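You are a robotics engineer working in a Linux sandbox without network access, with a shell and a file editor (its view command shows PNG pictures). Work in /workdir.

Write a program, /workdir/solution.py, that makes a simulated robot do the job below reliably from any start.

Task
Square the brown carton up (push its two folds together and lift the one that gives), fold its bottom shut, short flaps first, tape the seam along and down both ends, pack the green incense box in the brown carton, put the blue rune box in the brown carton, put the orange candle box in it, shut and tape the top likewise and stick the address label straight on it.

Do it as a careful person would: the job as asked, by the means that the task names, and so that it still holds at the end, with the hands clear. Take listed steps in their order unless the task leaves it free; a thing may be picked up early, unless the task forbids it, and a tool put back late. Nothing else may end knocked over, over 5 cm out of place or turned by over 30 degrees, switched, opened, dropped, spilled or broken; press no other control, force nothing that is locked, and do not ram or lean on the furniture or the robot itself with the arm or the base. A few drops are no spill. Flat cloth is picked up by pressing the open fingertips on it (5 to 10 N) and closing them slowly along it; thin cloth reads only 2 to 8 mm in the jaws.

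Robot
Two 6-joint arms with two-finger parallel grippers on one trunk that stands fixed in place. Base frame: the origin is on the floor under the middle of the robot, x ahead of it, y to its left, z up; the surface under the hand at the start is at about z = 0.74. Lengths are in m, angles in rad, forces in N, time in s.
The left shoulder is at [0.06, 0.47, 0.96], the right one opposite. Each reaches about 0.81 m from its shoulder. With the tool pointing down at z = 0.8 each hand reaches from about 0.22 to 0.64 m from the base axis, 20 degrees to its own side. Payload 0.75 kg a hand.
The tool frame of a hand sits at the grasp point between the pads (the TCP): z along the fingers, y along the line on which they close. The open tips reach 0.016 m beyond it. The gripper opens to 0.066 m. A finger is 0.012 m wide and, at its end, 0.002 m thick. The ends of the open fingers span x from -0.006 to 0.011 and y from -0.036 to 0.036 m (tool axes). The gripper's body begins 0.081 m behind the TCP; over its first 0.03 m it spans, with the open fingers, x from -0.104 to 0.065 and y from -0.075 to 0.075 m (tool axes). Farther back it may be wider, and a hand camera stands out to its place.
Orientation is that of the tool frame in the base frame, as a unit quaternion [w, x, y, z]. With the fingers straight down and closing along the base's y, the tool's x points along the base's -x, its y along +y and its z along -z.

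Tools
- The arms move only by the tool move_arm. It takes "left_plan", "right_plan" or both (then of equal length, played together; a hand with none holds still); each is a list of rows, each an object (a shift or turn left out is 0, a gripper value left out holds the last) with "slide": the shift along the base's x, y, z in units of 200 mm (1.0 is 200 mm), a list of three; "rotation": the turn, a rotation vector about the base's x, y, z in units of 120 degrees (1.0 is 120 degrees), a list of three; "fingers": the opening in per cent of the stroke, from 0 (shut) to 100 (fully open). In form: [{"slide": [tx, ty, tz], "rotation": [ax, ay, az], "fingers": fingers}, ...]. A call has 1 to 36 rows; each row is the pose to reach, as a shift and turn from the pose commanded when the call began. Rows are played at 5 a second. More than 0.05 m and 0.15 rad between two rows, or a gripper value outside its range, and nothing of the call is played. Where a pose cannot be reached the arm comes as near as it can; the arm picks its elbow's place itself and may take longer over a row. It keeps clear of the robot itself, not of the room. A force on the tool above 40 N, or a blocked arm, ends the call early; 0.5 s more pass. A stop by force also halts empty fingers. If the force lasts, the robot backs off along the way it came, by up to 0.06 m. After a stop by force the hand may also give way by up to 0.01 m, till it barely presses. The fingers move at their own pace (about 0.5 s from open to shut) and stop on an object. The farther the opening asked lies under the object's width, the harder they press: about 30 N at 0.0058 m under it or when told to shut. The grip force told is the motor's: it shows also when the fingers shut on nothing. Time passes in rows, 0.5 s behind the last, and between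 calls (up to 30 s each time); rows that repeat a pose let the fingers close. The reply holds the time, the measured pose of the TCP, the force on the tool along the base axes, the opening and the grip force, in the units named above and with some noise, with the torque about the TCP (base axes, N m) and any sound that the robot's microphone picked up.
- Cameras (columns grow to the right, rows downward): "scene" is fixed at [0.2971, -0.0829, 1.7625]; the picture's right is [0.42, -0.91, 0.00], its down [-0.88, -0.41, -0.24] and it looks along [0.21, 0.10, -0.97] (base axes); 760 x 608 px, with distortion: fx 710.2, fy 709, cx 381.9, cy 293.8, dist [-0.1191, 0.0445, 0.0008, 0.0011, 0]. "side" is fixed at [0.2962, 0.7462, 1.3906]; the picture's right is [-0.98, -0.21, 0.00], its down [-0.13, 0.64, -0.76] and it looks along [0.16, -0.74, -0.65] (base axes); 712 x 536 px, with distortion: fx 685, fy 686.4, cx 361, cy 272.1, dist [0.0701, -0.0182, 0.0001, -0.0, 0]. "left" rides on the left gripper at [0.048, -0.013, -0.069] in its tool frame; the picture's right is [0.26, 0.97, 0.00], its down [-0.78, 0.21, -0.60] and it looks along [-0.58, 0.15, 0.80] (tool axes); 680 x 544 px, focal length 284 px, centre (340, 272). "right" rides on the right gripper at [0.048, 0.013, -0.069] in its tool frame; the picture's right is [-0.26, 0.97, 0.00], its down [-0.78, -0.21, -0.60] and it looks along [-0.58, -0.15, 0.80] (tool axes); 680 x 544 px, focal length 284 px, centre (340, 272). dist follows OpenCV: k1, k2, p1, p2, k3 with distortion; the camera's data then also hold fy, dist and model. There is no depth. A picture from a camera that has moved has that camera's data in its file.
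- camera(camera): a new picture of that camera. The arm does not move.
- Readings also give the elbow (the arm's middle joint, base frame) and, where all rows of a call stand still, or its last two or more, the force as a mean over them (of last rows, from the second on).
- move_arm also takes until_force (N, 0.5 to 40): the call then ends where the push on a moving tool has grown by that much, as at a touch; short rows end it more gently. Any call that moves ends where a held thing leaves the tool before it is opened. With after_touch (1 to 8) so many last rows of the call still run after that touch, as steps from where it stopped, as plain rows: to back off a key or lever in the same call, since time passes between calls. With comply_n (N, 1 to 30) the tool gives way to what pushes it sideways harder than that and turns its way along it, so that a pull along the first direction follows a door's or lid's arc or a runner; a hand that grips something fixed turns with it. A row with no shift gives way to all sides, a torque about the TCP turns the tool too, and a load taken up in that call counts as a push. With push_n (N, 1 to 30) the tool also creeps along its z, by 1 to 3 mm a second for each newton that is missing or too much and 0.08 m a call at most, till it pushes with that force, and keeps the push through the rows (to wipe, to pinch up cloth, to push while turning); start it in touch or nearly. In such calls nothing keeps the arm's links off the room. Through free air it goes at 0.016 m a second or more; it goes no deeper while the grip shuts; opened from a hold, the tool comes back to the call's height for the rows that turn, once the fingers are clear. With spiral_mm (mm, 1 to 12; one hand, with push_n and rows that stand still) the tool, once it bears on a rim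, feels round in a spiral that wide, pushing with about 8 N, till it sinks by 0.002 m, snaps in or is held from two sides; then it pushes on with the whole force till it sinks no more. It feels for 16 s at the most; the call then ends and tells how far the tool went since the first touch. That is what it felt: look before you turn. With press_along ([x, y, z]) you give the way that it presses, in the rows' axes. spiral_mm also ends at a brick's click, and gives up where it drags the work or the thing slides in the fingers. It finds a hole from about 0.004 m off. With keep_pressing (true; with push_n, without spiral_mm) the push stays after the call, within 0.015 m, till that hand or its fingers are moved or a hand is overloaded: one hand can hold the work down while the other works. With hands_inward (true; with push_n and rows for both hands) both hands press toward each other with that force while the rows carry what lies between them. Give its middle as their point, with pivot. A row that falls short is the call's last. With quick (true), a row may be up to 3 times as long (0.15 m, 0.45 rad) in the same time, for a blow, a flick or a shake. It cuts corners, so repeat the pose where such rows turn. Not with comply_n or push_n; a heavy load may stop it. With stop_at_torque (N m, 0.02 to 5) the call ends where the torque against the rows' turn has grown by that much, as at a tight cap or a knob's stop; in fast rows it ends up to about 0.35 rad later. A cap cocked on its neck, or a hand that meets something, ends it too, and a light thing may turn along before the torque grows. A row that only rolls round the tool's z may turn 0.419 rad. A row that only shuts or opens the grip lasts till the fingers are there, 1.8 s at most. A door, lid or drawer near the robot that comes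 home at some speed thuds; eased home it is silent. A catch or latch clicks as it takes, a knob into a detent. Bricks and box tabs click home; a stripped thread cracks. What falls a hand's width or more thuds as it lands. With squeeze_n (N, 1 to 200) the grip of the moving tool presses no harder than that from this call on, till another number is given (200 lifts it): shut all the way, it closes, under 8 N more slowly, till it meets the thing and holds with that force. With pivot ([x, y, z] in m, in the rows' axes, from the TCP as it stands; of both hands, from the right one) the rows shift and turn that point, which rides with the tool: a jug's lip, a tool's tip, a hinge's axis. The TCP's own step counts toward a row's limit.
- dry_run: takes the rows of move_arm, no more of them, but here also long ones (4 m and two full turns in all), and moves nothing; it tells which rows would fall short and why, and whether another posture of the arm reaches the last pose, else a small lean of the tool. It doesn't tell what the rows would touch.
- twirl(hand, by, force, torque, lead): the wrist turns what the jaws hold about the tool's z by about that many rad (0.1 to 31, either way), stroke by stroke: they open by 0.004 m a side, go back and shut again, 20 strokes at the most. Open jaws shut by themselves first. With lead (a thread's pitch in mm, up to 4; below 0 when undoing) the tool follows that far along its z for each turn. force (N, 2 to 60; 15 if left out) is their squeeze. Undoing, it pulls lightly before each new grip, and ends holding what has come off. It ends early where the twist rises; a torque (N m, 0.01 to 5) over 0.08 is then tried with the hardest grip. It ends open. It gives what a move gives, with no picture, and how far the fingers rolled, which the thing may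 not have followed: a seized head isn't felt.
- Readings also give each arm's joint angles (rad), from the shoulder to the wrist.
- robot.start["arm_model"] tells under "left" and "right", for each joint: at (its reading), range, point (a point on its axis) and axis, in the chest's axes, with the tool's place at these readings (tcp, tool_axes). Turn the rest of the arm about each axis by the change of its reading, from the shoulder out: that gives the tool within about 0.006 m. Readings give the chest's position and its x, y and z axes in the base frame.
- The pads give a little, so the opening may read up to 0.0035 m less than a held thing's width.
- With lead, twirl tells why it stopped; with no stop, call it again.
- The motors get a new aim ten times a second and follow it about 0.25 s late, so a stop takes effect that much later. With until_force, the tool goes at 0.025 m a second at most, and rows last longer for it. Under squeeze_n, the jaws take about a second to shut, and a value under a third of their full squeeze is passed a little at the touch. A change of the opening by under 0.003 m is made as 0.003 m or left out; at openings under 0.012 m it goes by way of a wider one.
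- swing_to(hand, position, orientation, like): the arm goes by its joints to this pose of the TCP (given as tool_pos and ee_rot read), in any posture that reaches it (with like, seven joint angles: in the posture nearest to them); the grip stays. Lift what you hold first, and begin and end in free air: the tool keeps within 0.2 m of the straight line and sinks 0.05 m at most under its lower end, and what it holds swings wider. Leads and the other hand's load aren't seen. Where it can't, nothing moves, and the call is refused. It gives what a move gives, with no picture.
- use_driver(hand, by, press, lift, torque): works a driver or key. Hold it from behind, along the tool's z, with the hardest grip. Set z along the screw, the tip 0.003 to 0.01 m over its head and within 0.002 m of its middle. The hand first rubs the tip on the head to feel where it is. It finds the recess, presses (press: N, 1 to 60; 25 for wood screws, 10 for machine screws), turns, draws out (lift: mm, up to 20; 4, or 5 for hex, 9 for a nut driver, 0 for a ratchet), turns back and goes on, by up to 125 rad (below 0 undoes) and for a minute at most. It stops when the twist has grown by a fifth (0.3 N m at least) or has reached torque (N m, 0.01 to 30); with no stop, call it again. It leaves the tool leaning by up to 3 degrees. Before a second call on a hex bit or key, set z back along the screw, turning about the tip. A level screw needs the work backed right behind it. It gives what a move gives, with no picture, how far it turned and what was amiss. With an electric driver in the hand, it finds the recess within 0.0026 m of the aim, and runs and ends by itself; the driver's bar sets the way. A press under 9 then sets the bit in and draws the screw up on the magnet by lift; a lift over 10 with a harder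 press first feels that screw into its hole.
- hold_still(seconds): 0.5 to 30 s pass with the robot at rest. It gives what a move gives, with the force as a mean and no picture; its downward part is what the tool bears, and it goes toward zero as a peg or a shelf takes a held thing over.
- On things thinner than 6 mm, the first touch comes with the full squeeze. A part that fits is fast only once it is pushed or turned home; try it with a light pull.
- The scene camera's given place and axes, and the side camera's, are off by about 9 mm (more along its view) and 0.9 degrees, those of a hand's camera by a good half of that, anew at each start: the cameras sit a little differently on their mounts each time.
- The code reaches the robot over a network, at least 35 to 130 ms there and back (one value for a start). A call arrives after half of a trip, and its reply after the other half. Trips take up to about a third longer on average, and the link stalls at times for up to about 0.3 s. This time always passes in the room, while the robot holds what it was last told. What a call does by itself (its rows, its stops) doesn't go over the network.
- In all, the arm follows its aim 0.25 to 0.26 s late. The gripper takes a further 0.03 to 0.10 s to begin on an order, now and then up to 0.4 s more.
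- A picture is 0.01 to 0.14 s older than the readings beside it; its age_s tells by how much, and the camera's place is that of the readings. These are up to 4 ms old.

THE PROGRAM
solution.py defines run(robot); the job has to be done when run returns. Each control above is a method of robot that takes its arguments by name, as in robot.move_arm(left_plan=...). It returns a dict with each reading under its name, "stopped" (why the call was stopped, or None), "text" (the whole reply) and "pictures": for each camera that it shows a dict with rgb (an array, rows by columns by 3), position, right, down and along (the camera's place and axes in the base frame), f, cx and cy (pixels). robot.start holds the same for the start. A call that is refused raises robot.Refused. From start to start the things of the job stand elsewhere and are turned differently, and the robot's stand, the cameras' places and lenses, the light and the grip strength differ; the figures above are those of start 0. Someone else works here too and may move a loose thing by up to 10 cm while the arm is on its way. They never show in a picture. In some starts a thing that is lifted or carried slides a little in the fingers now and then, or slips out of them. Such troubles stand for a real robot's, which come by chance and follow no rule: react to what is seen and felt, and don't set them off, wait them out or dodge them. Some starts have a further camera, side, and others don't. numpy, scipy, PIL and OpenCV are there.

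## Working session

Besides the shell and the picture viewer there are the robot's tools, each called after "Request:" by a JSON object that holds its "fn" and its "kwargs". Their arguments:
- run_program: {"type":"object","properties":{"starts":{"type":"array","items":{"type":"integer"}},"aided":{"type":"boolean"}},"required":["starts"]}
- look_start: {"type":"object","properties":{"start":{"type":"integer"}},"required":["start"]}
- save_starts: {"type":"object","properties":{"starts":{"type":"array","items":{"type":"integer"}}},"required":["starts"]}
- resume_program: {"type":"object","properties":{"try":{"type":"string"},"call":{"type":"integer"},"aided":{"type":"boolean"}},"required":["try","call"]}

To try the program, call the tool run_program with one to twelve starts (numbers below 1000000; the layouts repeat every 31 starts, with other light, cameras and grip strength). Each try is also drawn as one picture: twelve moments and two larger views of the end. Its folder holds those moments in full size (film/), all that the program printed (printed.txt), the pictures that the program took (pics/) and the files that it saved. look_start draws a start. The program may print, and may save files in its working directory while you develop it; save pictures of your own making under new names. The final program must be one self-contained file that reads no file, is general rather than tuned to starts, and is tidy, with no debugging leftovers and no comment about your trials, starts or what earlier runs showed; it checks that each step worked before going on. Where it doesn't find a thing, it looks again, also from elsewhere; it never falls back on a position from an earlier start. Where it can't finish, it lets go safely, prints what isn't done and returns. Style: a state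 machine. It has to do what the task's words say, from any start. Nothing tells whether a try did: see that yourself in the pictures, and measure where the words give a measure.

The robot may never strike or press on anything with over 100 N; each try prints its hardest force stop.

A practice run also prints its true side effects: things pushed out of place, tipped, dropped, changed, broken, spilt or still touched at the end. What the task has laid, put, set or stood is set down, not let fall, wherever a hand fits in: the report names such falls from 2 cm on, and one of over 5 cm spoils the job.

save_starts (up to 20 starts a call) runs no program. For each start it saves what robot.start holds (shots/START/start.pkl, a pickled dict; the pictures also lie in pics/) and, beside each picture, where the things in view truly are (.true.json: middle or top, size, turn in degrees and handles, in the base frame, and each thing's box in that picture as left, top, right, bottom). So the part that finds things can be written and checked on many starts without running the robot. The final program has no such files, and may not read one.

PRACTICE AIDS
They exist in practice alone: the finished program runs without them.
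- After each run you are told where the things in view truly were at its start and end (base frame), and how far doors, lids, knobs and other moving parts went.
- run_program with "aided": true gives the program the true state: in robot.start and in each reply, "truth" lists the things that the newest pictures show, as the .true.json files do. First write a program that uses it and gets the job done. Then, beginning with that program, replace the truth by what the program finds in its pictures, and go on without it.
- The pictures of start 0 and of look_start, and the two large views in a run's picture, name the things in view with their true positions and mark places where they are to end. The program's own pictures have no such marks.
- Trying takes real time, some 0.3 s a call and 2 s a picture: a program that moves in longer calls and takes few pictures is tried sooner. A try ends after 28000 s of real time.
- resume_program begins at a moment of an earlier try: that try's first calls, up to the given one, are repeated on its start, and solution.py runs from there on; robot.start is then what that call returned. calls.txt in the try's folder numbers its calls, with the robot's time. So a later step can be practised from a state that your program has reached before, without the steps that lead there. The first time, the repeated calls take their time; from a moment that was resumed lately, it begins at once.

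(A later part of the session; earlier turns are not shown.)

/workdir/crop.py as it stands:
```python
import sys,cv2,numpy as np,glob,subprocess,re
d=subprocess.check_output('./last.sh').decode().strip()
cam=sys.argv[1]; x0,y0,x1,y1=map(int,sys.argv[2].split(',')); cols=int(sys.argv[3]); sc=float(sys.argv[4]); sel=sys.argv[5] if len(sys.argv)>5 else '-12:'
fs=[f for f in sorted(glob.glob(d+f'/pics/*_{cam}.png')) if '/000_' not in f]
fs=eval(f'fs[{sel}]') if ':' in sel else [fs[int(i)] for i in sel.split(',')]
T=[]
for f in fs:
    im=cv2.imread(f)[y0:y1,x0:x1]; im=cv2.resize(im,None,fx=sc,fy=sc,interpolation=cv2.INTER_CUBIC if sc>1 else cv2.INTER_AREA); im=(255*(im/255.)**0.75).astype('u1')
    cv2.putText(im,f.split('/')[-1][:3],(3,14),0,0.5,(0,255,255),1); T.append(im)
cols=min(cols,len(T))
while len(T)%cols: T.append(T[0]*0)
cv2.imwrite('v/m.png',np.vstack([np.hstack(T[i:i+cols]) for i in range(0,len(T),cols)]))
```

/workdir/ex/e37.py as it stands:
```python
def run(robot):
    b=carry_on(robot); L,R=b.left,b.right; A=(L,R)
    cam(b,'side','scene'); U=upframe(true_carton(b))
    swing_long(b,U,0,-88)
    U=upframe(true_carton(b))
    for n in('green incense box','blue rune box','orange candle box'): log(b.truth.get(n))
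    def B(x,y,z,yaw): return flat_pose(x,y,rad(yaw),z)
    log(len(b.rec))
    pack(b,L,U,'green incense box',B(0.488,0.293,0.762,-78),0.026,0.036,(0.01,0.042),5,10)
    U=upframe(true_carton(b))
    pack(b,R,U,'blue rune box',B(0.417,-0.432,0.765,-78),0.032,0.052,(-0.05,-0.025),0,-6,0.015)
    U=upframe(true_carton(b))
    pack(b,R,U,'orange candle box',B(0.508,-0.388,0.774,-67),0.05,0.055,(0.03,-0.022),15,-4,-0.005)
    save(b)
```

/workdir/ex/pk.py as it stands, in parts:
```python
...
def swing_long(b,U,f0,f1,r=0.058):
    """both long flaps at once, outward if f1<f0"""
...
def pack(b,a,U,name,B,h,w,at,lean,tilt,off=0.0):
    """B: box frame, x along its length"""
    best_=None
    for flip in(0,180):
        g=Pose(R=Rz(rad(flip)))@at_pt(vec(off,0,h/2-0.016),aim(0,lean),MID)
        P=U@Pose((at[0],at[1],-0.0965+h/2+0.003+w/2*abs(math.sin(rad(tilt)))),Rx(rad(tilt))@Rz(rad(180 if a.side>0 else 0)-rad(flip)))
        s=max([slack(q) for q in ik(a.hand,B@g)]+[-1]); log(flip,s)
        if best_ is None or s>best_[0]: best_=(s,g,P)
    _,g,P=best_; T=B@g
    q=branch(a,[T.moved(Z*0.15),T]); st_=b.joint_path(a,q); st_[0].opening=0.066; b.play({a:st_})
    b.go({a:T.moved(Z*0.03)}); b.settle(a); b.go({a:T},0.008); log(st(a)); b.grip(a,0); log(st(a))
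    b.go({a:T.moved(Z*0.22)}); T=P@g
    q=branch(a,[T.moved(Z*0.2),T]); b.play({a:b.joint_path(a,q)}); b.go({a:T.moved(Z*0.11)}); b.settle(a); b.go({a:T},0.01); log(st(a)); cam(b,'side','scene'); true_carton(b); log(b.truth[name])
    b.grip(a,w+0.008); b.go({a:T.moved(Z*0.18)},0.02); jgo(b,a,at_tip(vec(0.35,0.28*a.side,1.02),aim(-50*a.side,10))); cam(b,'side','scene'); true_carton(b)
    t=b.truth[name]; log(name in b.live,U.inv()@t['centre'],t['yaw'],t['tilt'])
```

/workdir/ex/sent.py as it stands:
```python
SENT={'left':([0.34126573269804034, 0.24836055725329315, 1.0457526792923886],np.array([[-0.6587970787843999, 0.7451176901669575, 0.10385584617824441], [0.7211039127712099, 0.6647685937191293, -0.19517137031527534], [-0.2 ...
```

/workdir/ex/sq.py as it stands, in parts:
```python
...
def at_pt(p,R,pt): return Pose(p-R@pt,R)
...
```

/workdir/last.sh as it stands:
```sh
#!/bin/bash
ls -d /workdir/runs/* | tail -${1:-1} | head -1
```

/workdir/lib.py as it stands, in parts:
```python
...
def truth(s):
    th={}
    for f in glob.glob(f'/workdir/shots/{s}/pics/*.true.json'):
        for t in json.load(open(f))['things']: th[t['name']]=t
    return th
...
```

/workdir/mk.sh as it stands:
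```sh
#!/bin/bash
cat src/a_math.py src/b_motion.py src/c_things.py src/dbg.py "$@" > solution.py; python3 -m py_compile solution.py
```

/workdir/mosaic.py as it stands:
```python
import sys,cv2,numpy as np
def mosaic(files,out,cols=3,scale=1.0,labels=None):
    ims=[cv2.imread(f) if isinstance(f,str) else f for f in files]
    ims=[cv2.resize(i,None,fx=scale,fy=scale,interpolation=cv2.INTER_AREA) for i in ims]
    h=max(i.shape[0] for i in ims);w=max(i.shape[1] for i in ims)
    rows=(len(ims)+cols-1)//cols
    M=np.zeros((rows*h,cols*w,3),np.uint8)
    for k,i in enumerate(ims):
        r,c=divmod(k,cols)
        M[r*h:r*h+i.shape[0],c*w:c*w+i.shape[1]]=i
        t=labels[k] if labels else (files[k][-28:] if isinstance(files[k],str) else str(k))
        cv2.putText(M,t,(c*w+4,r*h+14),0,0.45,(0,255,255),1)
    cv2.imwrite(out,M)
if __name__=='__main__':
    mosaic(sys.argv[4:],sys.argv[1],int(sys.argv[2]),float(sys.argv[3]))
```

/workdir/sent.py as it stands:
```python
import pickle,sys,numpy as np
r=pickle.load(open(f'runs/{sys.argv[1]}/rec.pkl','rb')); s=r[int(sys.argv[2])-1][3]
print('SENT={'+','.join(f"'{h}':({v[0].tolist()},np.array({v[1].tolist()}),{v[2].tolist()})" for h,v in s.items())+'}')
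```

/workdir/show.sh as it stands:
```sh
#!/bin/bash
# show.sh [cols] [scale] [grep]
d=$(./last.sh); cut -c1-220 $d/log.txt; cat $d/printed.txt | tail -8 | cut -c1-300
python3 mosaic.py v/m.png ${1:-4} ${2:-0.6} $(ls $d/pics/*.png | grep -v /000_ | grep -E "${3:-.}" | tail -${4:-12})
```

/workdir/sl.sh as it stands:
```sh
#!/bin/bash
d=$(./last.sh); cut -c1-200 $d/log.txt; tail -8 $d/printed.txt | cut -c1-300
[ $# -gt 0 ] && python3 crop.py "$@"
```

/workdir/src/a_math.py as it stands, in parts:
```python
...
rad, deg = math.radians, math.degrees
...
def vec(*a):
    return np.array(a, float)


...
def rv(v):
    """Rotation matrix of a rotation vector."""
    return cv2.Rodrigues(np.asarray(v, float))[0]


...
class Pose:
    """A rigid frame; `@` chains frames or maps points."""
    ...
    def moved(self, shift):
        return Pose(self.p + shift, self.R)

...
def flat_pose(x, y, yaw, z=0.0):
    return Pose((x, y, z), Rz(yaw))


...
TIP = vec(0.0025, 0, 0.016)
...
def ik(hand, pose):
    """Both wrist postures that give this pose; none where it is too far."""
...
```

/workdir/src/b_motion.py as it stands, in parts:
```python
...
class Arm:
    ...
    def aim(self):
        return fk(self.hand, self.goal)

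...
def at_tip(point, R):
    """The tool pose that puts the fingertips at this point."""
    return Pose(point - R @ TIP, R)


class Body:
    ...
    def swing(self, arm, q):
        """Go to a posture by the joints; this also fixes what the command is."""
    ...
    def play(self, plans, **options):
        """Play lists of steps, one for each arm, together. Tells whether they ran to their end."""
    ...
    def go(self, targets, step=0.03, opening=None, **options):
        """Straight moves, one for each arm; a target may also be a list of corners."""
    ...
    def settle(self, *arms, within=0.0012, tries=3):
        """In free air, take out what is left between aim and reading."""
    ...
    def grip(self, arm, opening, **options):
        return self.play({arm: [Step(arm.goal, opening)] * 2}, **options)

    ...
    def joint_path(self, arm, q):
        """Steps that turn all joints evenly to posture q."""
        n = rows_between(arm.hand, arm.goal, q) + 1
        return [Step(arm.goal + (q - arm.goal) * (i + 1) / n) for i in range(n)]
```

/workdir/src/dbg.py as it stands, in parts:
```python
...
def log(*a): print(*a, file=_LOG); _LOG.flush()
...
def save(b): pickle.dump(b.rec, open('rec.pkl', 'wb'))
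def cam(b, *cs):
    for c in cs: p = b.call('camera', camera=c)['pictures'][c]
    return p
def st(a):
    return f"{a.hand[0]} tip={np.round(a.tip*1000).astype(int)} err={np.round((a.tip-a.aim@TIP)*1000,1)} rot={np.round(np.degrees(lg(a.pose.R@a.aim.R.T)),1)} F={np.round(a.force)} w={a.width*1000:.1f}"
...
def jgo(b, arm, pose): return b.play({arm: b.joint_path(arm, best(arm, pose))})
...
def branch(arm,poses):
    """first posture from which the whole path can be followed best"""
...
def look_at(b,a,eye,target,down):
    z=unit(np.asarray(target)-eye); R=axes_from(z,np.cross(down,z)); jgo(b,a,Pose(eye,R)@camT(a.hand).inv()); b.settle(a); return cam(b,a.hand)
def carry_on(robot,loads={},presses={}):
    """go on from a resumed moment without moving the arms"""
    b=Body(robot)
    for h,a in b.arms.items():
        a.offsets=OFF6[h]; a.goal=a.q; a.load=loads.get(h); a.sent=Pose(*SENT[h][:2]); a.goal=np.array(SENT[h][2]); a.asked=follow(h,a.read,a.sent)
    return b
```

```bash
cd /workdir; ./sl.sh side 200,120,600,460 4 0.9
```

```text
#2 TC [422. -24. 793.] head 91.7 z [ 0.01 -0.    1.  ] skew 89.9 rms 1.1 bb=90 lb=90 rb=90 lt=-8 rt=-8
left branch slack 0.03 err 0.0380 [ 41.  42.  54.  34.  59. -59.] [ 35.  68.  16.  33.  69. -58.]
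right branch slack 0.86 err 0.0000 [ 44.  20.  92.  41.  46. -70.] [ 53.  20. 112.  61.  28. -90.]
at l tip=[548 -30 877] err=[-11.  -11.4  -3.1] rot=[-0.2  0.4 -1.2] F=[ 1. -3.  6.] w=0.0
    r tip=[294 -31 852] err=[6.7 0.2 1.3] rot=[ 0.5 -0.4 -0.5] F=[2. 0. 8.] w=0.0
    #11 C=[0.499, -0.031, 0.792] yaw -92.0 tilt 90 bbf=89 btf=-87 fbf=89 ftf=-58 ltf=-8 lw=89 rbf=89 rtf=-8 rw=89 
#12 TC [422. -28. 793.] head 88.3 z [ 0. -0.  1.] skew 89.9 rms 1.1 bb=90 fb=90 lb~90 rb=90 bt=-87 ft=-59 lt=-8 rt=-8
#16 TC [427. -28. 793.] head 89.8 z [ 0. -0.  1.] skew 89.9 rms 0.8 bb=90 fb~90 lb=90 rb=90 bt=-43 ft=-28 lt=-8 rt=-8
#16 TC [427. -28. 793.] head 89.8 z [ 0. -0.  1.] skew 89.9 rms 0.8 bb=90 fb~90 lb=90 rb=90 bt=-43 ft=-28 lt=-8 rt=-8
{'name': 'green incense box', 'centre': [0.488, 0.293, 0.762], 'size': [0.15, 0.036, 0.026], 'yaw': -78.0, 'tilt': 0, 'foot_top_z': [0.749, 0.775]}
{'name': 'blue rune box', 'centre': [0.417, -0.432, 0.765], 'size': [0.085, 0.052, 0.032], 'yaw': -78.0, 'tilt': 0, 'foot_top_z': [0.749, 0.781]}
{'name': 'orange candle box', 'centre': [0.508, -0.388, 0.774], 'size': [0.055, 0.055, 0.05], 'yaw': -67.0, 'tilt': 0, 'foot_top_z': [0.749, 0.799]}
16
0 0.5919740585966745
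180 0.5486295550856829
left branch slack 0.59 err 0.0000 [ 21.  22.  85.   4.  70. -59.] [ 21.  36.  94.   6.  47. -61.]
l tip=[489 291 759] err=[ 0.6 -0.7  0. ] rot=[-0.1 -0.4 -0.3] F=[1. 0. 3.] w=65.9
l tip=[489 291 759] err=[ 0.4 -1.  -0.4] rot=[-0.1 -0.3 -0.4] F=[-3.  2.  4.] w=34.2
    pack(b,L,U,'green incense box',B(0.488,0.293,0.762,-78),0.026,0.036,(0.01,0.042),5,10)
    ~~~~^^^^^^^^^^^^^^^^^^^^^^^^^^^^^^^^^^^^^^^^^^^^^^^^^^^^^^^^^^^^^^^^^^^^^^^^^^^^^^^^^^
  File "solution.py", line 698, in pack
    q=branch(a,[T.moved(Z*0.2),T]); b.play({a:b.joint_path(a,q)}); b.go({a:T.moved(Z*0.11)}); b.settle(a); b.go({a:T},0.01); log(st(a)); cam(b,'side','scene'); true_carton(b); log(b.truth[name])
  File "solution.py", line 515, in branch
    out.sort(key=lambda x:-x[0]); log(arm.hand,'branch slack %.2f err %.4f'%out[0][1:3],np.degrees(out[0][3]).round(),np.degrees(out[0][4]).round())
                                                                            ~~~^^^
IndexError: list index out of range
```

View /workdir/v/m.png

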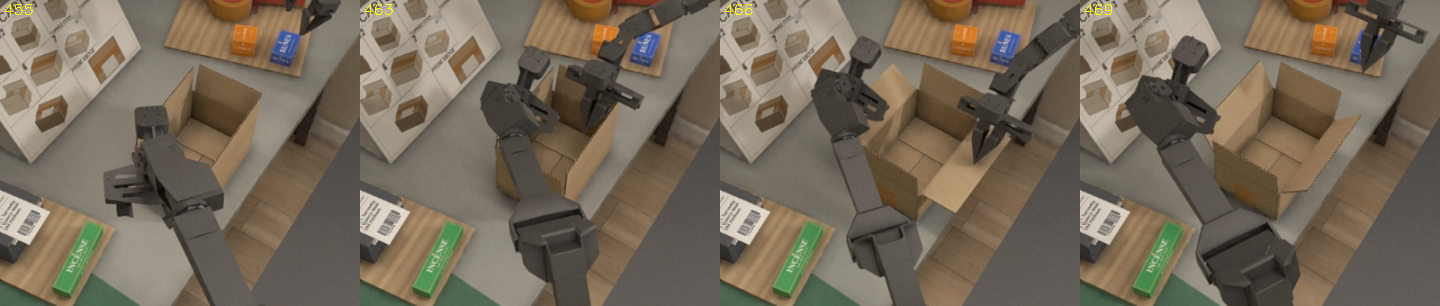

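```bash
cd /workdir; grep -n "" runs/056_start6/calls.txt | sed -n '409,413p'; python3 - <<'E'
import re
s=open('ex/pk.py').read()
s=s.replace("q=branch(a,[T.moved(Z*0.2),T]); b.play({a:b.joint_path(a,q)}); b.go({a:T.moved(Z*0.11)}); b.settle(a)","H=Pose(T.p+Z*0.21+U.R@X*a.side*0.03,rv(U.R@Y*a.side*0.2)@T.R); M=Pose(T.p+Z*0.09,rv(U.R@Y*a.side*0.05)@T.R); q=branch(a,[H,M,T]); b.play({a:b.joint_path(a,q)}); b.go({a:M}); b.settle(a)")
s=s.replace("b.go({a:T.moved(Z*0.18)},0.02)","b.go({a:[M,H]},0.02)")
open('ex/pk.py','w').write(s)
s=open('ex/e37.py').read()
s=s.replace("    swing_long(b,U,0,-88)\n","").replace("(0.01,0.042),5,10","(0.0,0.042),20,8").replace("(-0.05,-0.025),0,-6,0.015","(-0.045,-0.022),8,2,0.02").replace("15,-4,-0.005","25,2,-0.003")
open('ex/e37.py','w').write(s)
E
cat > /tmp/s.py <<'E'
E
python3 - <<'E'
import pickle
print(len(open('/workdir/runs/056_start6/calls.txt').readlines()))
import os; print(os.listdir('/workdir/runs/056_start6'))
E
sed -i 's/b=carry_on(robot); L,R/b=begin(robot); L,R/' ex/e37.py; ./mk.sh ex/sq.py ex/fl.py ex/pk.py ex/e37.py
```

```text
409:409 508.0 s move_arm
410:410 508.0 s camera
411:411 508.1 s camera
412:412 509.9 s move_arm
413:413 511.3 s move_arm
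418
['log.txt', 'film', 'calls.txt', 'solution.py', 'printed.txt', 'pics', 'film.png']
```

Request:
{"fn": "resume_program", "kwargs": {"try": "056_start6", "call": 411, "aided": true}}

```text
start 6: the program ran to its end; ended at 593 s after 58 calls; force stops 0; side effects: none; picture: runs/057_start6/film.png
truly, at the start (base frame, m): brown carton middle [0.465, 0.035, 0.742], turned -90.0 degrees; green incense box middle [0.488, 0.293, 0.762], turned -78.0 degrees; brown carton inside top [0.42, 0.035, 0.818], turned -90.0 degrees; blue rune box middle [0.417, -0.432, 0.765], turned -78.0 degrees; orange candle box middle [0.508, -0.388, 0.774], turned -67.0 degrees; address label middle [0.622, 0.315, 0.824], turned -81.0 degrees; brown carton back bottom flap middle [0.376, -0.115, 0.751], turned to 0.0 degrees (shut 90.0, open 0.0); brown carton left bottom flap middle [0.38, 0.07, 0.748], turned to 0.0 degrees (shut 90.0, open 0.0); brown carton front bottom flap middle [0.376, 0.035, 0.742], turned to 0.0 degrees (shut 90.0, open 0.0); brown carton back wall middle [0.465, -0.115, 0.751], turned to 178.0 degrees (shut 90.0, open 0.0); brown carton left wall middle [0.465, 0.07, 0.748], turned to 2.0 degrees (shut 90.0, open 0.0); brown carton left top flap middle [0.55, 0.07, 0.748], turned to 0.0 degrees (shut 90.0, open 0.0); brown carton back top flap middle [0.554, -0.115, 0.751], turned to 0.0 degrees (shut 90.0, open 0.0); brown carton front top flap middle [0.554, 0.035, 0.742], turned to 0.0 degrees (shut 90.0, open 0.0); order board middle [0.587, 0.309, 0.744], turned -81.0 degrees
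truly, at the end (base frame, m): brown carton middle [0.516, -0.013, 0.792], turned -83.0 degrees; green incense box middle [0.4, -0.03, 0.761], turned -85.0 degrees; brown carton inside top [0.439, -0.022, 0.748], turned -83.0 degrees; blue rune box middle [0.452, -0.065, 0.763], turned 97.0 degrees; orange candle box middle [0.45, 0.029, 0.772], turned 86.0 degrees; address label middle [0.622, 0.315, 0.824], turned -81.0 degrees; brown carton right top flap middle [0.453, -0.139, 0.877], turned to -8.2 degrees (shut 90.0, open 0.0); brown carton left top flap middle [0.426, 0.095, 0.877], turned to -8.4 degrees (shut 90.0, open 0.0); brown carton back top flap middle [0.338, -0.034, 0.872], turned to -42.0 degrees (shut 90.0, open 0.0); brown carton right wall middle [0.452, -0.133, 0.793], turned to 89.9 degrees (shut 90.0, open 0.0); brown carton left wall middle [0.427, 0.089, 0.793], turned to 89.9 degrees (shut 90.0, open 0.0); brown carton back wall middle [0.363, -0.031, 0.793], turned to 90.1 degrees (shut 90.0, open 0.0); brown carton right bottom flap middle [0.448, -0.095, 0.746], turned to 89.7 degrees (shut 90.0, open 0.0); brown carton front top flap middle [0.534, -0.011, 0.877], turned to -28.1 degrees (shut 90.0, open 0.0); order board middle [0.587, 0.309, 0.744], turned -81.0 degrees; brown carton left bottom flap middle [0.431, 0.051, 0.746], turned to 89.7 degrees (shut 90.0, open 0.0)
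truly, parts that move: brown carton back bottom flap turns from 90 (shut) to 0 (open) degrees: 0 at the start, 0 to 89.8 on the way, 89.7 at the end; brown carton left bottom flap turns from 90 (shut) to 0 (open) degrees: 0 at the start, 0 to 89.7 on the way, 89.7 at the end; brown carton front bottom flap turns from 90 (shut) to 0 (open) degrees: 0 at the start, 0 to 89.9 on the way, 89.9 at the end; brown carton back wall turns from 90 (shut) to 0 (open) degrees: 178 at the start, 90.1 to 178 on the way, 90.1 at the end; brown carton left wall turns from 90 (shut) to 0 (open) degrees: 2 at the start, 2 to 89.9 on the way, 89.9 at the end; brown carton left top flap turns from 90 (shut) to 0 (open) degrees: 0 at the start, -8.5 to 0 on the way, -8.4 at the end; brown carton back top flap turns from 90 (shut) to 0 (open) degrees: 0 at the start, -87.1 to 0.5 on the way, -42 at the end; brown carton front top flap turns from 90 (shut) to 0 (open) degrees: 0 at the start, -58.7 to 0.2 on the way, -28.1 at the end
```

```bash
cd /workdir; ./sl.sh side 200,120,600,460 4 0.9
```

```text
#4 TC [427. -28. 793.] head 89.8 z [ 0. -0.  1.] skew 89.9 rms 0.8 bb=90 lb=90 rb=90 bt=-43 ft=-28 lt=-8 rt=-8
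#4 TC [427. -28. 793.] head 89.8 z [ 0. -0.  1.] skew 89.9 rms 0.8 bb=90 lb=90 rb=90 bt=-43 ft=-28 lt=-8 rt=-8
{'name': 'green incense box', 'centre': [0.488, 0.293, 0.762], 'size': [0.15, 0.036, 0.026], 'yaw': -78.0, 'tilt': 0, 'foot_top_z': [0.749, 0.775]}
{'name': 'blue rune box', 'centre': [0.417, -0.432, 0.765], 'size': [0.085, 0.052, 0.032], 'yaw': -78.0, 'tilt': 0, 'foot_top_z': [0.749, 0.781]}
{'name': 'orange candle box', 'centre': [0.508, -0.388, 0.774], 'size': [0.055, 0.055, 0.05], 'yaw': -67.0, 'tilt': 0, 'foot_top_z': [0.749, 0.799]}
4
0 0.6334052102773856
180 0.43019441153090154
left branch slack 0.63 err 0.0000 [ 15.  18.  94.  21.  60. -72.] [ 15.  34. 102.  29.  39. -85.]
l tip=[489 291 760] err=[ 0.9 -0.5  0.5] rot=[ 0.  -0.2 -0.2] F=[2. 0. 3.] w=65.9
l tip=[489 291 760] err=[ 1.1 -1.   0.2] rot=[-0.  -0.2 -0.1] F=[1. 0. 6.] w=34.2
left branch slack 0.26 err 0.0001 [ 46.  31.  64.  29.  69. -51.] [ 51.  55.  59.  22.  58. -49.]
l tip=[388 -31 765] err=[ 3.2 -1.3  2.3] rot=[-0.4 -0.5 -0.3] F=[-8. 10.  4.] w=34.2
#16 TC [419. -28. 800.] head 90.5 z [-0.1 -0.   1. ] skew 89.9 rms 0.9 bb=90 fb=90 lb=90 rb=90 bt=-45 ft=-28 lt=-8 rt=-8
{'name': 'green incense box', 'centre': [0.387, -0.03, 0.768], 'size': [0.15, 0.036, 0.026], 'yaw': -90.0, 'tilt': 8, 'foot_top_z': [0.752, 0.784]}
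#21 TC [416. -23. 793.] head 93.6 z [-0.  0.  1.] skew 89.9 rms 0.9 bb=90 fb=90 lb~90 rb=90 bt=-43 ft=-28 lt=-8 rt=-8
True [ 0.0003  0.0459 -0.0834] -87.0 0
#21 TC [416. -23. 793.] head 93.6 z [-0.  0.  1.] skew 89.9 rms 0.9 bb=90 fb=90 lb~90 rb=90 bt=-43 ft=-28 lt=-8 rt=-8
0 0.8252042554057891
180 0.8225296427025724
right branch slack 0.83 err 0.0000 [  7.   5. 110.  -9.  65.  89.] [  7.  23. 119. -13.  39.  95.]
r tip=[ 420 -452  765] err=[-1.   1.1 -0.1] rot=[ 0.1 -0.2  0.3] F=[1. 0. 3.] w=65.9
r tip=[ 420 -452  765] err=[-1.4  0.9 -0.5] rot=[ 0.1 -0.1  0.3] F=[-0.  0.  5.] w=51.4
right branch slack 0.29 err 0.0001 [ 40.  33.  57.  17.  80. -55.] [ 46.  53.  58.   8.  65. -51.]
r tip=[440 -44 772] err=[1.3 1.7 5. ] rot=[-0.  -0.5 -0. ] F=[-9. -9.  5.] w=51.4
#35 TC [427. -21. 801.] head 93.3 z [0.12 0.01 0.99] skew 89.9 rms 0.9 bb=90 fb=90 lb=90 rb=90 bt=-42 ft=-30 lt~-8 rt=-8
{'name': 'blue rune box', 'centre': [0.443, -0.062, 0.772], 'size': [0.085, 0.052, 0.032], 'yaw': 93.0, 'tilt': 1, 'foot_top_z': [0.755, 0.789]}
#40 TC [432. -24. 793.] head 95.9 z [0.01 0.   1.  ] skew 89.9 rms 0.9 bb~90 fb~90 lb=90 rb=90 bt=-42 ft=-28 lt=-8 rt=-8
True [-0.0426 -0.0289 -0.0804] 99.0 0
#40 TC [432. -24. 793.] head 95.9 z [0.01 0.   1.  ] skew 89.9 rms 0.9 bb~90 fb~90 lb=90 rb=90 bt=-42 ft=-28 lt=-8 rt=-8
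0 0.6307340671711863
180 0.5287957489343763
right branch slack 0.63 err 0.0000 [ 22.  20.  88. -26.  73.  97.] [ 22.  34.  97. -32.  53. 109.]
r tip=[ 511 -386  785] err=[3.2 0.1 0.9] rot=[-0.2 -0.2  0.1] F=[1. 0. 2.] w=65.9
r tip=[ 510 -387  784] err=[ 3.1 -0.2  0.5] rot=[-0.2 -0.3  0.1] F=[-0.  1.  4.] w=54.2
right branch slack 0.26 err 0.0001 [ 38.  36.  53.  33.  74. -62.] [ 44.  55.  55.  25.  58. -63.]
r tip=[448  22 807] err=[-3.  15.1 21.4] rot=[ 2.3 -1.7  0.9] F=[-3.  1.  8.] w=54.2
#53 TC [432. -24. 793.] head 96.0 z [0.01 0.   1.  ] skew 89.9 rms 0.9 bb=90 fb=90 lb=90 rb=90 bt=-42 ft=-31 lt=-8 rt~-8
{'name': 'orange candle box', 'centre': [0.45, 0.024, 0.796], 'size': [0.055, 0.055, 0.05], 'yaw': 96.0, 'tilt': 2, 'foot_top_z': [0.77, 0.822]}
#58 TC [439. -22. 793.] head 96.6 z [0. 0. 1.] skew 89.9 rms 0.8 bb~90 fb~90 lb=90 rb=90 bt=-42 ft=-28 lt=-8 rt=-8
True [ 0.0508 -0.0235 -0.0714] 86.0 0
```

View /workdir/v/m.png

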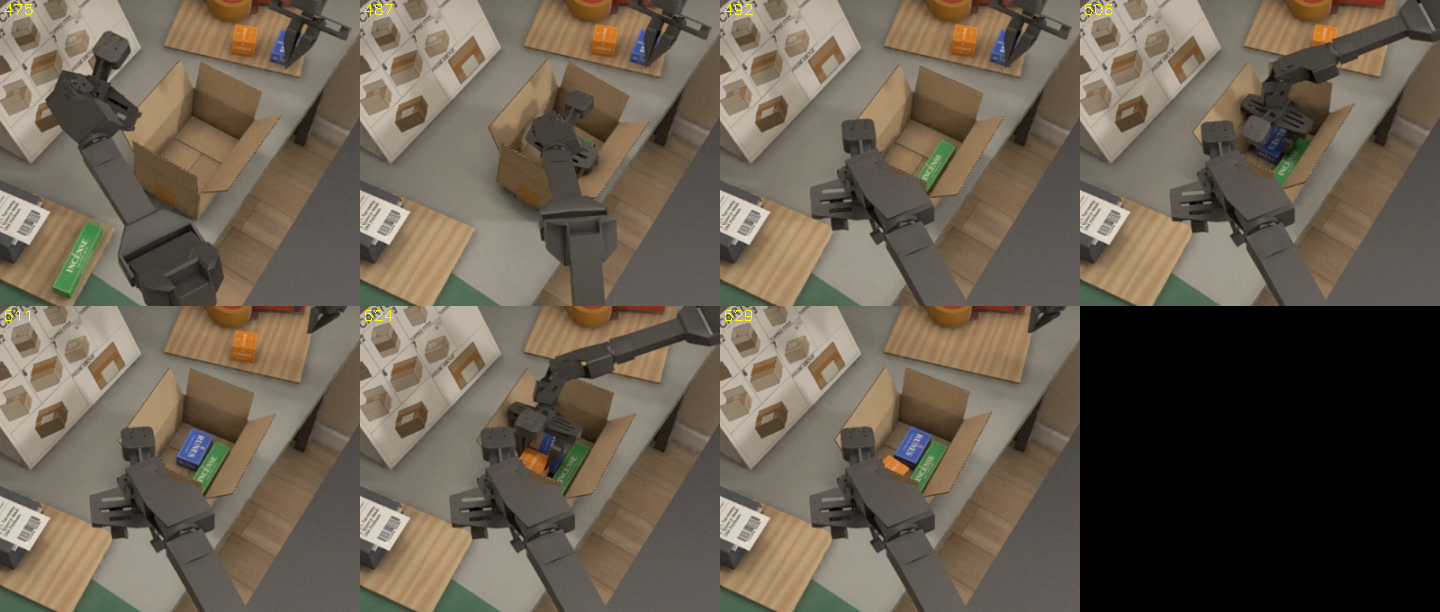

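```bash
cd /workdir; python3 sent.py 054_start6 88 > ex/sent.py; cat > ex/e38.py <<'E'
def run(robot):
    b=carry_on(robot); L,R=b.left,b.right; A=(L,R)
    b.go({a:a.aim.moved(Z*0.12) for a in A})
    jgo(b,L,at_tip(vec(0.4,0.3,1.0),aim(0,30))); jgo(b,R,at_tip(vec(0.45,-0.25,1.05),aim(30,40)))
    look_at(b,L,vec(0.5,0.3,0.93),vec(0.6,0.31,0.82),-X)
    look_at(b,L,vec(0.5,0.4,0.88),vec(0.59,0.31,0.81),-Z)
    look_at(b,L,vec(0.46,0.29,0.85),vec(0.59,0.31,0.81),-Z)
    look_at(b,R,vec(0.62,-0.1,1.02),vec(0.8,-0.08,0.86),-Z)
    log([b.truth[n] for n in b.truth if 'label' in n])
    save(b)
E
./mk.sh ex/sent.py ex/sq.py ex/fl.py ex/e38.py
```

```text
(no output)
```

Request:
{"fn": "resume_program", "kwargs": {"try": "054_start6", "call": 345, "aided": true}}

```text
start 6: the program ran to its end; ended at 460 s after 15 calls; force stops 2, the hardest at 40 N; side effects: none; picture: runs/058_start6/film.png
truly, at the start (base frame, m): brown carton middle [0.465, 0.035, 0.742], turned -90.0 degrees; green incense box middle [0.488, 0.293, 0.762], turned -78.0 degrees; brown carton inside top [0.42, 0.035, 0.818], turned -90.0 degrees; blue rune box middle [0.417, -0.432, 0.765], turned -78.0 degrees; orange candle box middle [0.508, -0.388, 0.774], turned -67.0 degrees; address label middle [0.622, 0.315, 0.824], turned -81.0 degrees; brown carton back bottom flap middle [0.376, -0.115, 0.751], turned to 0.0 degrees (shut 90.0, open 0.0); brown carton left bottom flap middle [0.38, 0.07, 0.748], turned to 0.0 degrees (shut 90.0, open 0.0); brown carton front bottom flap middle [0.376, 0.035, 0.742], turned to 0.0 degrees (shut 90.0, open 0.0); brown carton back wall middle [0.465, -0.115, 0.751], turned to 178.0 degrees (shut 90.0, open 0.0); brown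 carton left wall middle [0.465, 0.07, 0.748], turned to 2.0 degrees (shut 90.0, open 0.0); brown carton left top flap middle [0.55, 0.07, 0.748], turned to 0.0 degrees (shut 90.0, open 0.0); brown carton back top flap middle [0.554, -0.115, 0.751], turned to 0.0 degrees (shut 90.0, open 0.0); brown carton front top flap middle [0.554, 0.035, 0.742], turned to 0.0 degrees (shut 90.0, open 0.0); order board middle [0.587, 0.309, 0.744], turned -81.0 degrees
truly, at the end (base frame, m): brown carton middle [0.369, -0.01, 0.866], turned -93.0 degrees; green incense box middle [0.488, 0.293, 0.762], turned -78.0 degrees; brown carton inside top [0.446, -0.014, 0.911], turned -93.0 degrees; blue rune box middle [0.417, -0.432, 0.765], turned -78.0 degrees; orange candle box middle [0.508, -0.388, 0.774], turned -67.0 degrees; address label middle [0.622, 0.315, 0.824], turned -81.0 degrees; purple moon cloth middle [0.479, 0.553, 0.758], its own corners [[0.447, 0.597, 0.74], [0.386, 0.507, 0.745], [0.522, 0.387, 0.749], [0.59, 0.645, 0.74]], 42% lying open; carton leaflet middle [0.815, -0.04, 0.873], turned -90.0 degrees; brown carton back wall middle [0.523, -0.017, 0.866], turned to 90.1 degrees (shut 90.0, open 0.0); brown carton back bottom flap middle [0.484, -0.015, 0.917], turned to 89.9 degrees (shut 90.0, open 0.0); brown carton right bottom flap middle [0.442, -0.087, 0.913], turned to 89.7 degrees (shut 90.0, open 0.0); brown carton right wall middle [0.441, -0.125, 0.866], turned to 89.9 degrees (shut 90.0, open 0.0); brown carton left bottom flap middle [0.449, 0.06, 0.913], turned to 89.7 degrees (shut 90.0, open 0.0); order board middle [0.587, 0.309, 0.744], turned -81.0 degrees; brown carton front bottom flap middle [0.407, -0.012, 0.917], turned to 90.0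 degrees (shut 90.0, open 0.0); brown carton left wall middle [0.451, 0.098, 0.866], turned to 89.9 degrees (shut 90.0, open 0.0)
truly, parts that move: brown carton back bottom flap turns from 90 (shut) to 0 (open) degrees: 0 at the start, 0 to 89.9 on the way, 89.9 at the end; brown carton left bottom flap turns from 90 (shut) to 0 (open) degrees: 0 at the start, 0 to 89.7 on the way, 89.7 at the end; brown carton front bottom flap turns from 90 (shut) to 0 (open) degrees: 0 at the start, 0 to 90 on the way, 90 at the end; brown carton back wall turns from 90 (shut) to 0 (open) degrees: 178 at the start, 90.1 to 178 on the way, 90.1 at the end; brown carton left wall turns from 90 (shut) to 0 (open) degrees: 2 at the start, 2 to 89.9 on the way, 89.9 at the end; brown carton left top flap turns from 90 (shut) to 0 (open) degrees: 0 at the start, 0 to 0 on the way, 0 at the end; brown carton back top flap turns from 90 (shut) to 0 (open) degrees: 0 at the start, 0 to 1 on the way, 1 at the end; brown carton front top flap turns from 90 (shut) to 0 (open) degrees: 0 at the start, 0 to 0.3 on the way, 0.3 at the end
```

```bash
cd /workdir; ./show.sh 2 1.1 . 4
```

```text
7 STOP stopped in row 21 (left hand): the force on the tool passed its limit at 40 N (the readings are from after the stop); the commanded pose is now the me
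9 STOP stopped in row 7 (left hand): the force on the tool passed its limit at 40 N (the readings are from after the stop); the commanded pose is now the mea
[{'name': 'address label', 'centre': [0.622, 0.315, 0.824], 'size': [0.076, 0.114, 0.0], 'yaw': -81.0, 'tilt': 0, 'foot_top_z': [0.823, 0.825]}, {'name': 'label feeder', 'centre': [0.647, 0.319, 0.786], 'size': [0.12, 0.
```

View /workdir/v/m.png

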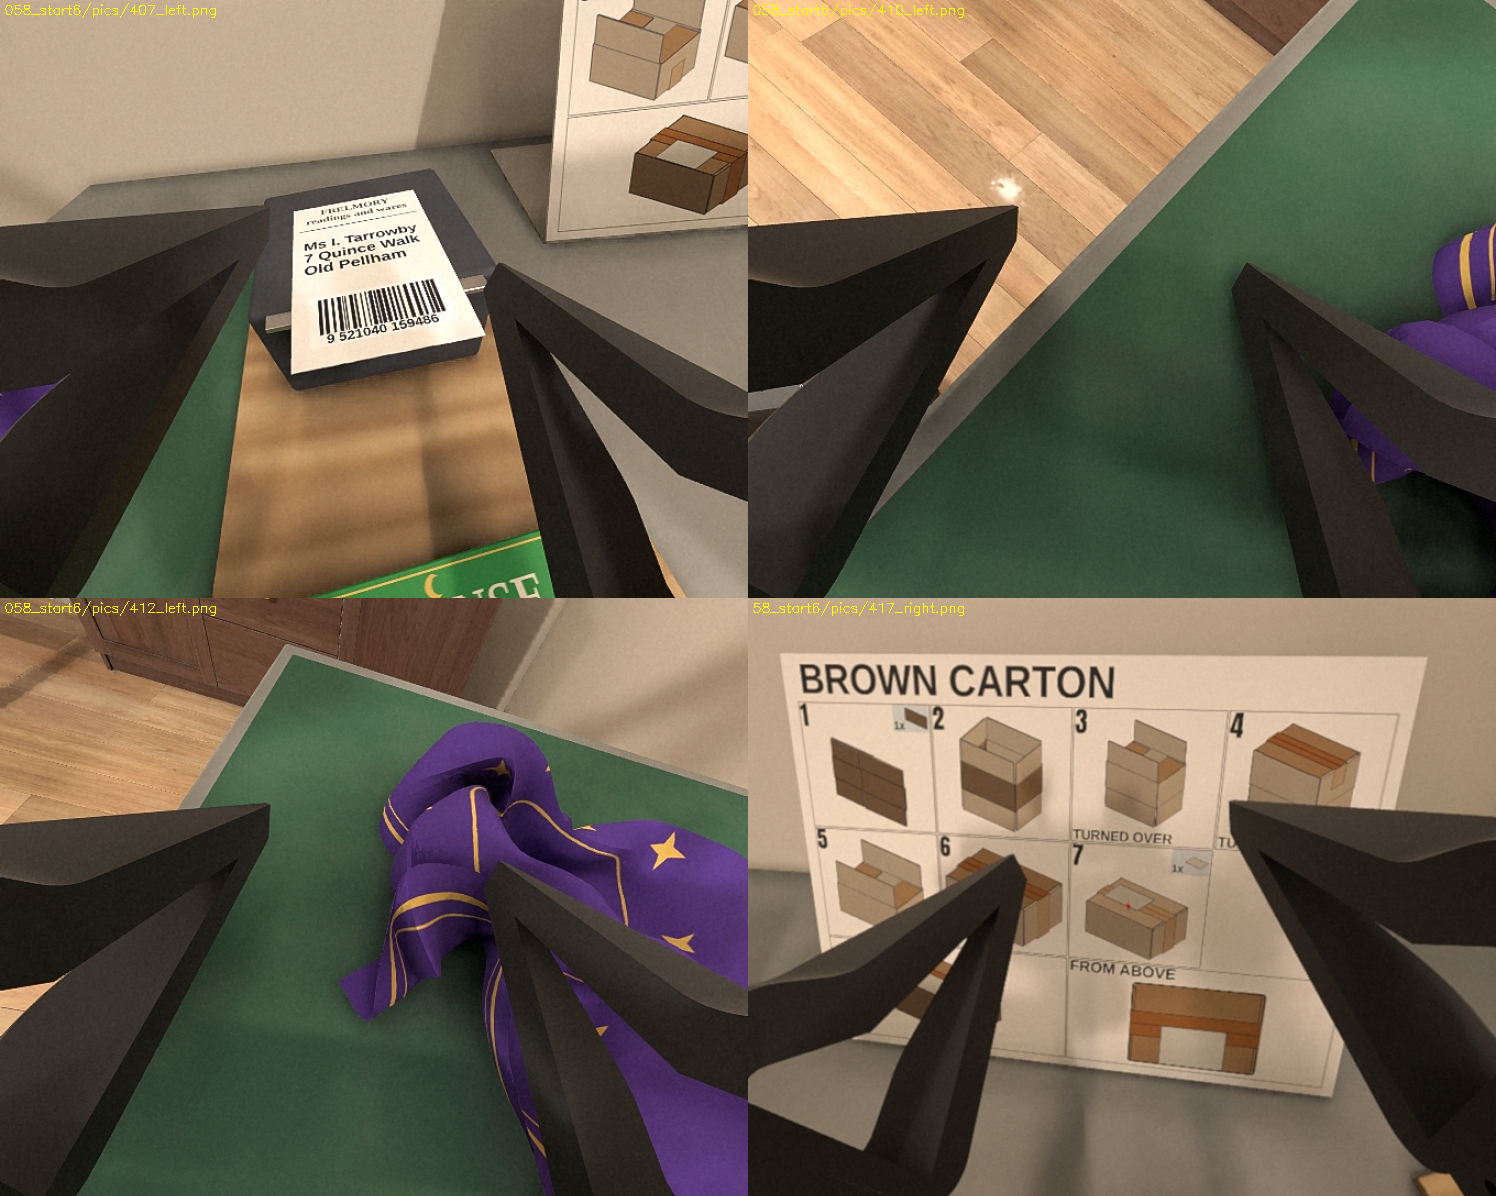

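```bash
cd /workdir; cat > ex/lb.py <<'E'
def lab(b):
    t=b.truth['address label']; return f"label{'=' if 'address label' in b.live else '~'} {t['centre']} size {t['size']} yaw {t['yaw']} tilt {t['tilt']} z {t['foot_top_z']} "+str({k:v for k,v in t.items() if k not in('name','centre','size','yaw','tilt','foot_top_z','box')})
def lpose(F,x,z,pitch,roll=90): return at_pt(F@vec(x,0,z),F.R@aim(0,90-pitch,roll),TIP)
E
cat > ex/e39.py <<'E'
def run(robot):
    b=carry_on(robot); L,R=b.left,b.right; A=(L,R)
    b.go({a:a.aim.moved(Z*0.14) for a in A})
    jgo(b,R,at_tip(vec(0.45,-0.2,1.05),aim(60,40)))
    F=flat_pose(0.622,0.315,rad(9),0.824)
    for roll in(90,-90): log([np.degrees(q).round() for q in ik('left',lpose(F,-0.045,0,30,roll))])
    q=branch(L,[lpose(F,-0.09,0.14,40),lpose(F,-0.075,0,30),lpose(F,-0.045,0,30),lpose(F,-0.09,0.15,30)]); b.swing(L,q)
    b.go({L:[lpose(F,-0.08,0.03,30),lpose(F,-0.07,0,30)]},opening=0.02); b.settle(L); cam(b,'side','left')
    b.go({L:lpose(F,-0.044,0,30)},0.006); log(st(L)); cam(b,'side','left'); b.grip(L,0); log(st(L),L.squeeze); cam(b,'side','left'); log(lab(b))
    for x,z in((-0.044,0.012),(-0.046,0.03),(-0.05,0.06),(-0.06,0.1),(-0.09,0.15)):
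        b.go({L:lpose(F,x,z,30)},0.005); cam(b,'side','scene'); log(st(L)); log(lab(b))
    cam(b,'left')
    save(b)
E
./mk.sh ex/sent.py ex/sq.py ex/fl.py ex/lb.py ex/e39.py
```

```text
(no output)
```

Request:
{"fn": "resume_program", "kwargs": {"try": "054_start6", "call": 345, "aided": true}}

```text
start 6: the program ran to its end; ended at 452 s after 29 calls; force stops 0; side effects: order label is still touched; picture: runs/059_start6/film.png
truly, at the start (base frame, m): brown carton middle [0.465, 0.035, 0.742], turned -90.0 degrees; green incense box middle [0.488, 0.293, 0.762], turned -78.0 degrees; brown carton inside top [0.42, 0.035, 0.818], turned -90.0 degrees; blue rune box middle [0.417, -0.432, 0.765], turned -78.0 degrees; orange candle box middle [0.508, -0.388, 0.774], turned -67.0 degrees; address label middle [0.622, 0.315, 0.824], turned -81.0 degrees; brown carton back bottom flap middle [0.376, -0.115, 0.751], turned to 0.0 degrees (shut 90.0, open 0.0); brown carton left bottom flap middle [0.38, 0.07, 0.748], turned to 0.0 degrees (shut 90.0, open 0.0); brown carton front bottom flap middle [0.376, 0.035, 0.742], turned to 0.0 degrees (shut 90.0, open 0.0); brown carton back wall middle [0.465, -0.115, 0.751], turned to 178.0 degrees (shut 90.0, open 0.0); brown carton left wall middle [0.465, 0.07, 0.748], turned to 2.0 degrees (shut 90.0, open 0.0); brown carton left top flap middle [0.55, 0.07, 0.748], turned to 0.0 degrees (shut 90.0, open 0.0); brown carton back top flap middle [0.554, -0.115, 0.751], turned to 0.0 degrees (shut 90.0, open 0.0); brown carton front top flap middle [0.554, 0.035, 0.742], turned to 0.0 degrees (shut 90.0, open 0.0); order board middle [0.587, 0.309, 0.744], turned -81.0 degrees
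truly, at the end (base frame, m): brown carton middle [0.375, -0.019, 0.866], turned -89.0 degrees; green incense box middle [0.488, 0.293, 0.762], turned -78.0 degrees; brown carton inside top [0.452, -0.017, 0.911], turned -89.0 degrees; blue rune box middle [0.417, -0.432, 0.765], turned -78.0 degrees; orange candle box middle [0.508, -0.388, 0.774], turned -67.0 degrees; address label middle [0.564, 0.308, 0.941], turned -80.0 degrees; brown carton right bottom flap middle [0.454, -0.091, 0.913], turned to 89.7 degrees (shut 90.0, open 0.0); brown carton right wall middle [0.455, -0.129, 0.866], turned to 89.9 degrees (shut 90.0, open 0.0); label feeder middle [0.647, 0.319, 0.786], turned -81.0 degrees; brown carton front bottom flap middle [0.413, -0.018, 0.917], turned to 90.0 degrees (shut 90.0, open 0.0); brown carton left wall middle [0.45, 0.095, 0.866], turned to 89.9 degrees (shut 90.0, open 0.0); brown carton back bottom flap middle [0.491, -0.016, 0.917], turned to 89.9 degrees (shut 90.0, open 0.0); order board middle [0.587, 0.309, 0.744], turned -81.0 degrees; brown carton left bottom flap middle [0.451, 0.057, 0.913], turned to 89.7 degrees (shut 90.0, open 0.0); brown carton back wall middle [0.529, -0.015, 0.866], turned to 90.1 degrees (shut 90.0, open 0.0); brown carton left top flap middle [0.45, 0.095, 0.782], turned to 0.0 degrees (shut 90.0, open 0.0)
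truly, parts that move: brown carton back bottom flap turns from 90 (shut) to 0 (open) degrees: 0 at the start, 0 to 89.9 on the way, 89.9 at the end; brown carton left bottom flap turns from 90 (shut) to 0 (open) degrees: 0 at the start, 0 to 89.7 on the way, 89.7 at the end; brown carton front bottom flap turns from 90 (shut) to 0 (open) degrees: 0 at the start, 0 to 90 on the way, 90 at the end; brown carton back wall turns from 90 (shut) to 0 (open) degrees: 178 at the start, 90.1 to 178 on the way, 90.1 at the end; brown carton left wall turns from 90 (shut) to 0 (open) degrees: 2 at the start, 2 to 89.9 on the way, 89.9 at the end; brown carton left top flap turns from 90 (shut) to 0 (open) degrees: 0 at the start, 0 to 0 on the way, 0 at the end; brown carton back top flap turns from 90 (shut) to 0 (open) degrees: 0 at the start, 0 to 0.6 on the way, 0.6 at the end; brown carton front top flap turns from 90 (shut) to 0 (open) degrees: 0 at the start, 0 to 0 on the way, 0 at the end
```

```bash
cd /workdir; ./sl.sh side 40,220,340,500 4 1.2; cp v/m.png v/m1.png; python3 mosaic.py v/m2.png 4 0.53 $(ls $(./last.sh)/pics/*left.png | grep -v /000_ | tail -4); python3 -c "
from PIL import Image
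a,b=Image.open('v/m1.png'),Image.open('v/m2.png'); c=Image.new('RGB',(max(a.width,b.width),a.height+b.height)); c.paste(a,(0,0)); c.paste(b,(0,a.height)); c.save('v/m.png')"
```

```text
[array([  30.,   33.,  112., -116.,   37.,   54.]), array([  30.,   33.,  112.,   64.,  -37., -126.])]
[array([  30.,   33.,  113., -117.,   37., -125.]), array([ 30.,  33., 113.,  63., -37.,  55.])]
left branch slack 0.64 err 0.0001 [ 32.   9. 110. -61.  36.  -5.] [ 35.   8. 115. -83.  37.  17.]
l tip=[578 309 823] err=[-0.9  1.  -1.1] rot=[ 0.5  0.1 -0.1] F=[-6.  3.  3.] w=19.8
l tip=[582 309 835] err=[ 3.8  0.4 10.5] rot=[ 0.3 -1.4  0.1] F=[-13.   3.  11.] w=0.2 33.3
label= [0.624, 0.315, 0.833] size [0.076, 0.114, 0.0] yaw -80.0 tilt 0 z [0.824, 0.841] {}
l tip=[580 311 836] err=[1.5 2.6 0.1] rot=[ 0.4 -0.3  0.2] F=[ 7. -4. -6.] w=0.0
label= [0.622, 0.317, 0.833] size [0.076, 0.114, 0.0] yaw -80.0 tilt 0 z [0.824, 0.843] {}
l tip=[576 311 852] err=[-0.2  3.3 -1.6] rot=[0.6 0.2 0.4] F=[ 5. -2. -6.] w=0.0
label= [0.617, 0.318, 0.842] size [0.076, 0.114, 0.0] yaw -80.0 tilt 17 z [0.824, 0.859] {}
l tip=[572 309 881] err=[-1.1  1.6 -2.8] rot=[0.5 0.2 0.1] F=[ 5. -2. -5.] w=0.0
label= [0.606, 0.314, 0.856] size [0.076, 0.114, 0.0] yaw -80.0 tilt 36 z [0.824, 0.888] {}
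l tip=[562 307 921] err=[-1.   1.6 -2.7] rot=[0.8 0.3 0.1] F=[ 5. -3. -4.] w=0.0
label= [0.592, 0.312, 0.891] size [0.076, 0.114, 0.0] yaw -80.0 tilt 43 z [0.855, 0.927] {}
l tip=[534 303 972] err=[ 0.4  2.4 -2.4] rot=[0.6 0.4 0.2] F=[ 5. -3. -3.] w=0.0
label= [0.564, 0.308, 0.941] size [0.076, 0.114, 0.0] yaw -80.0 tilt 43 z [0.905, 0.977] {}
```

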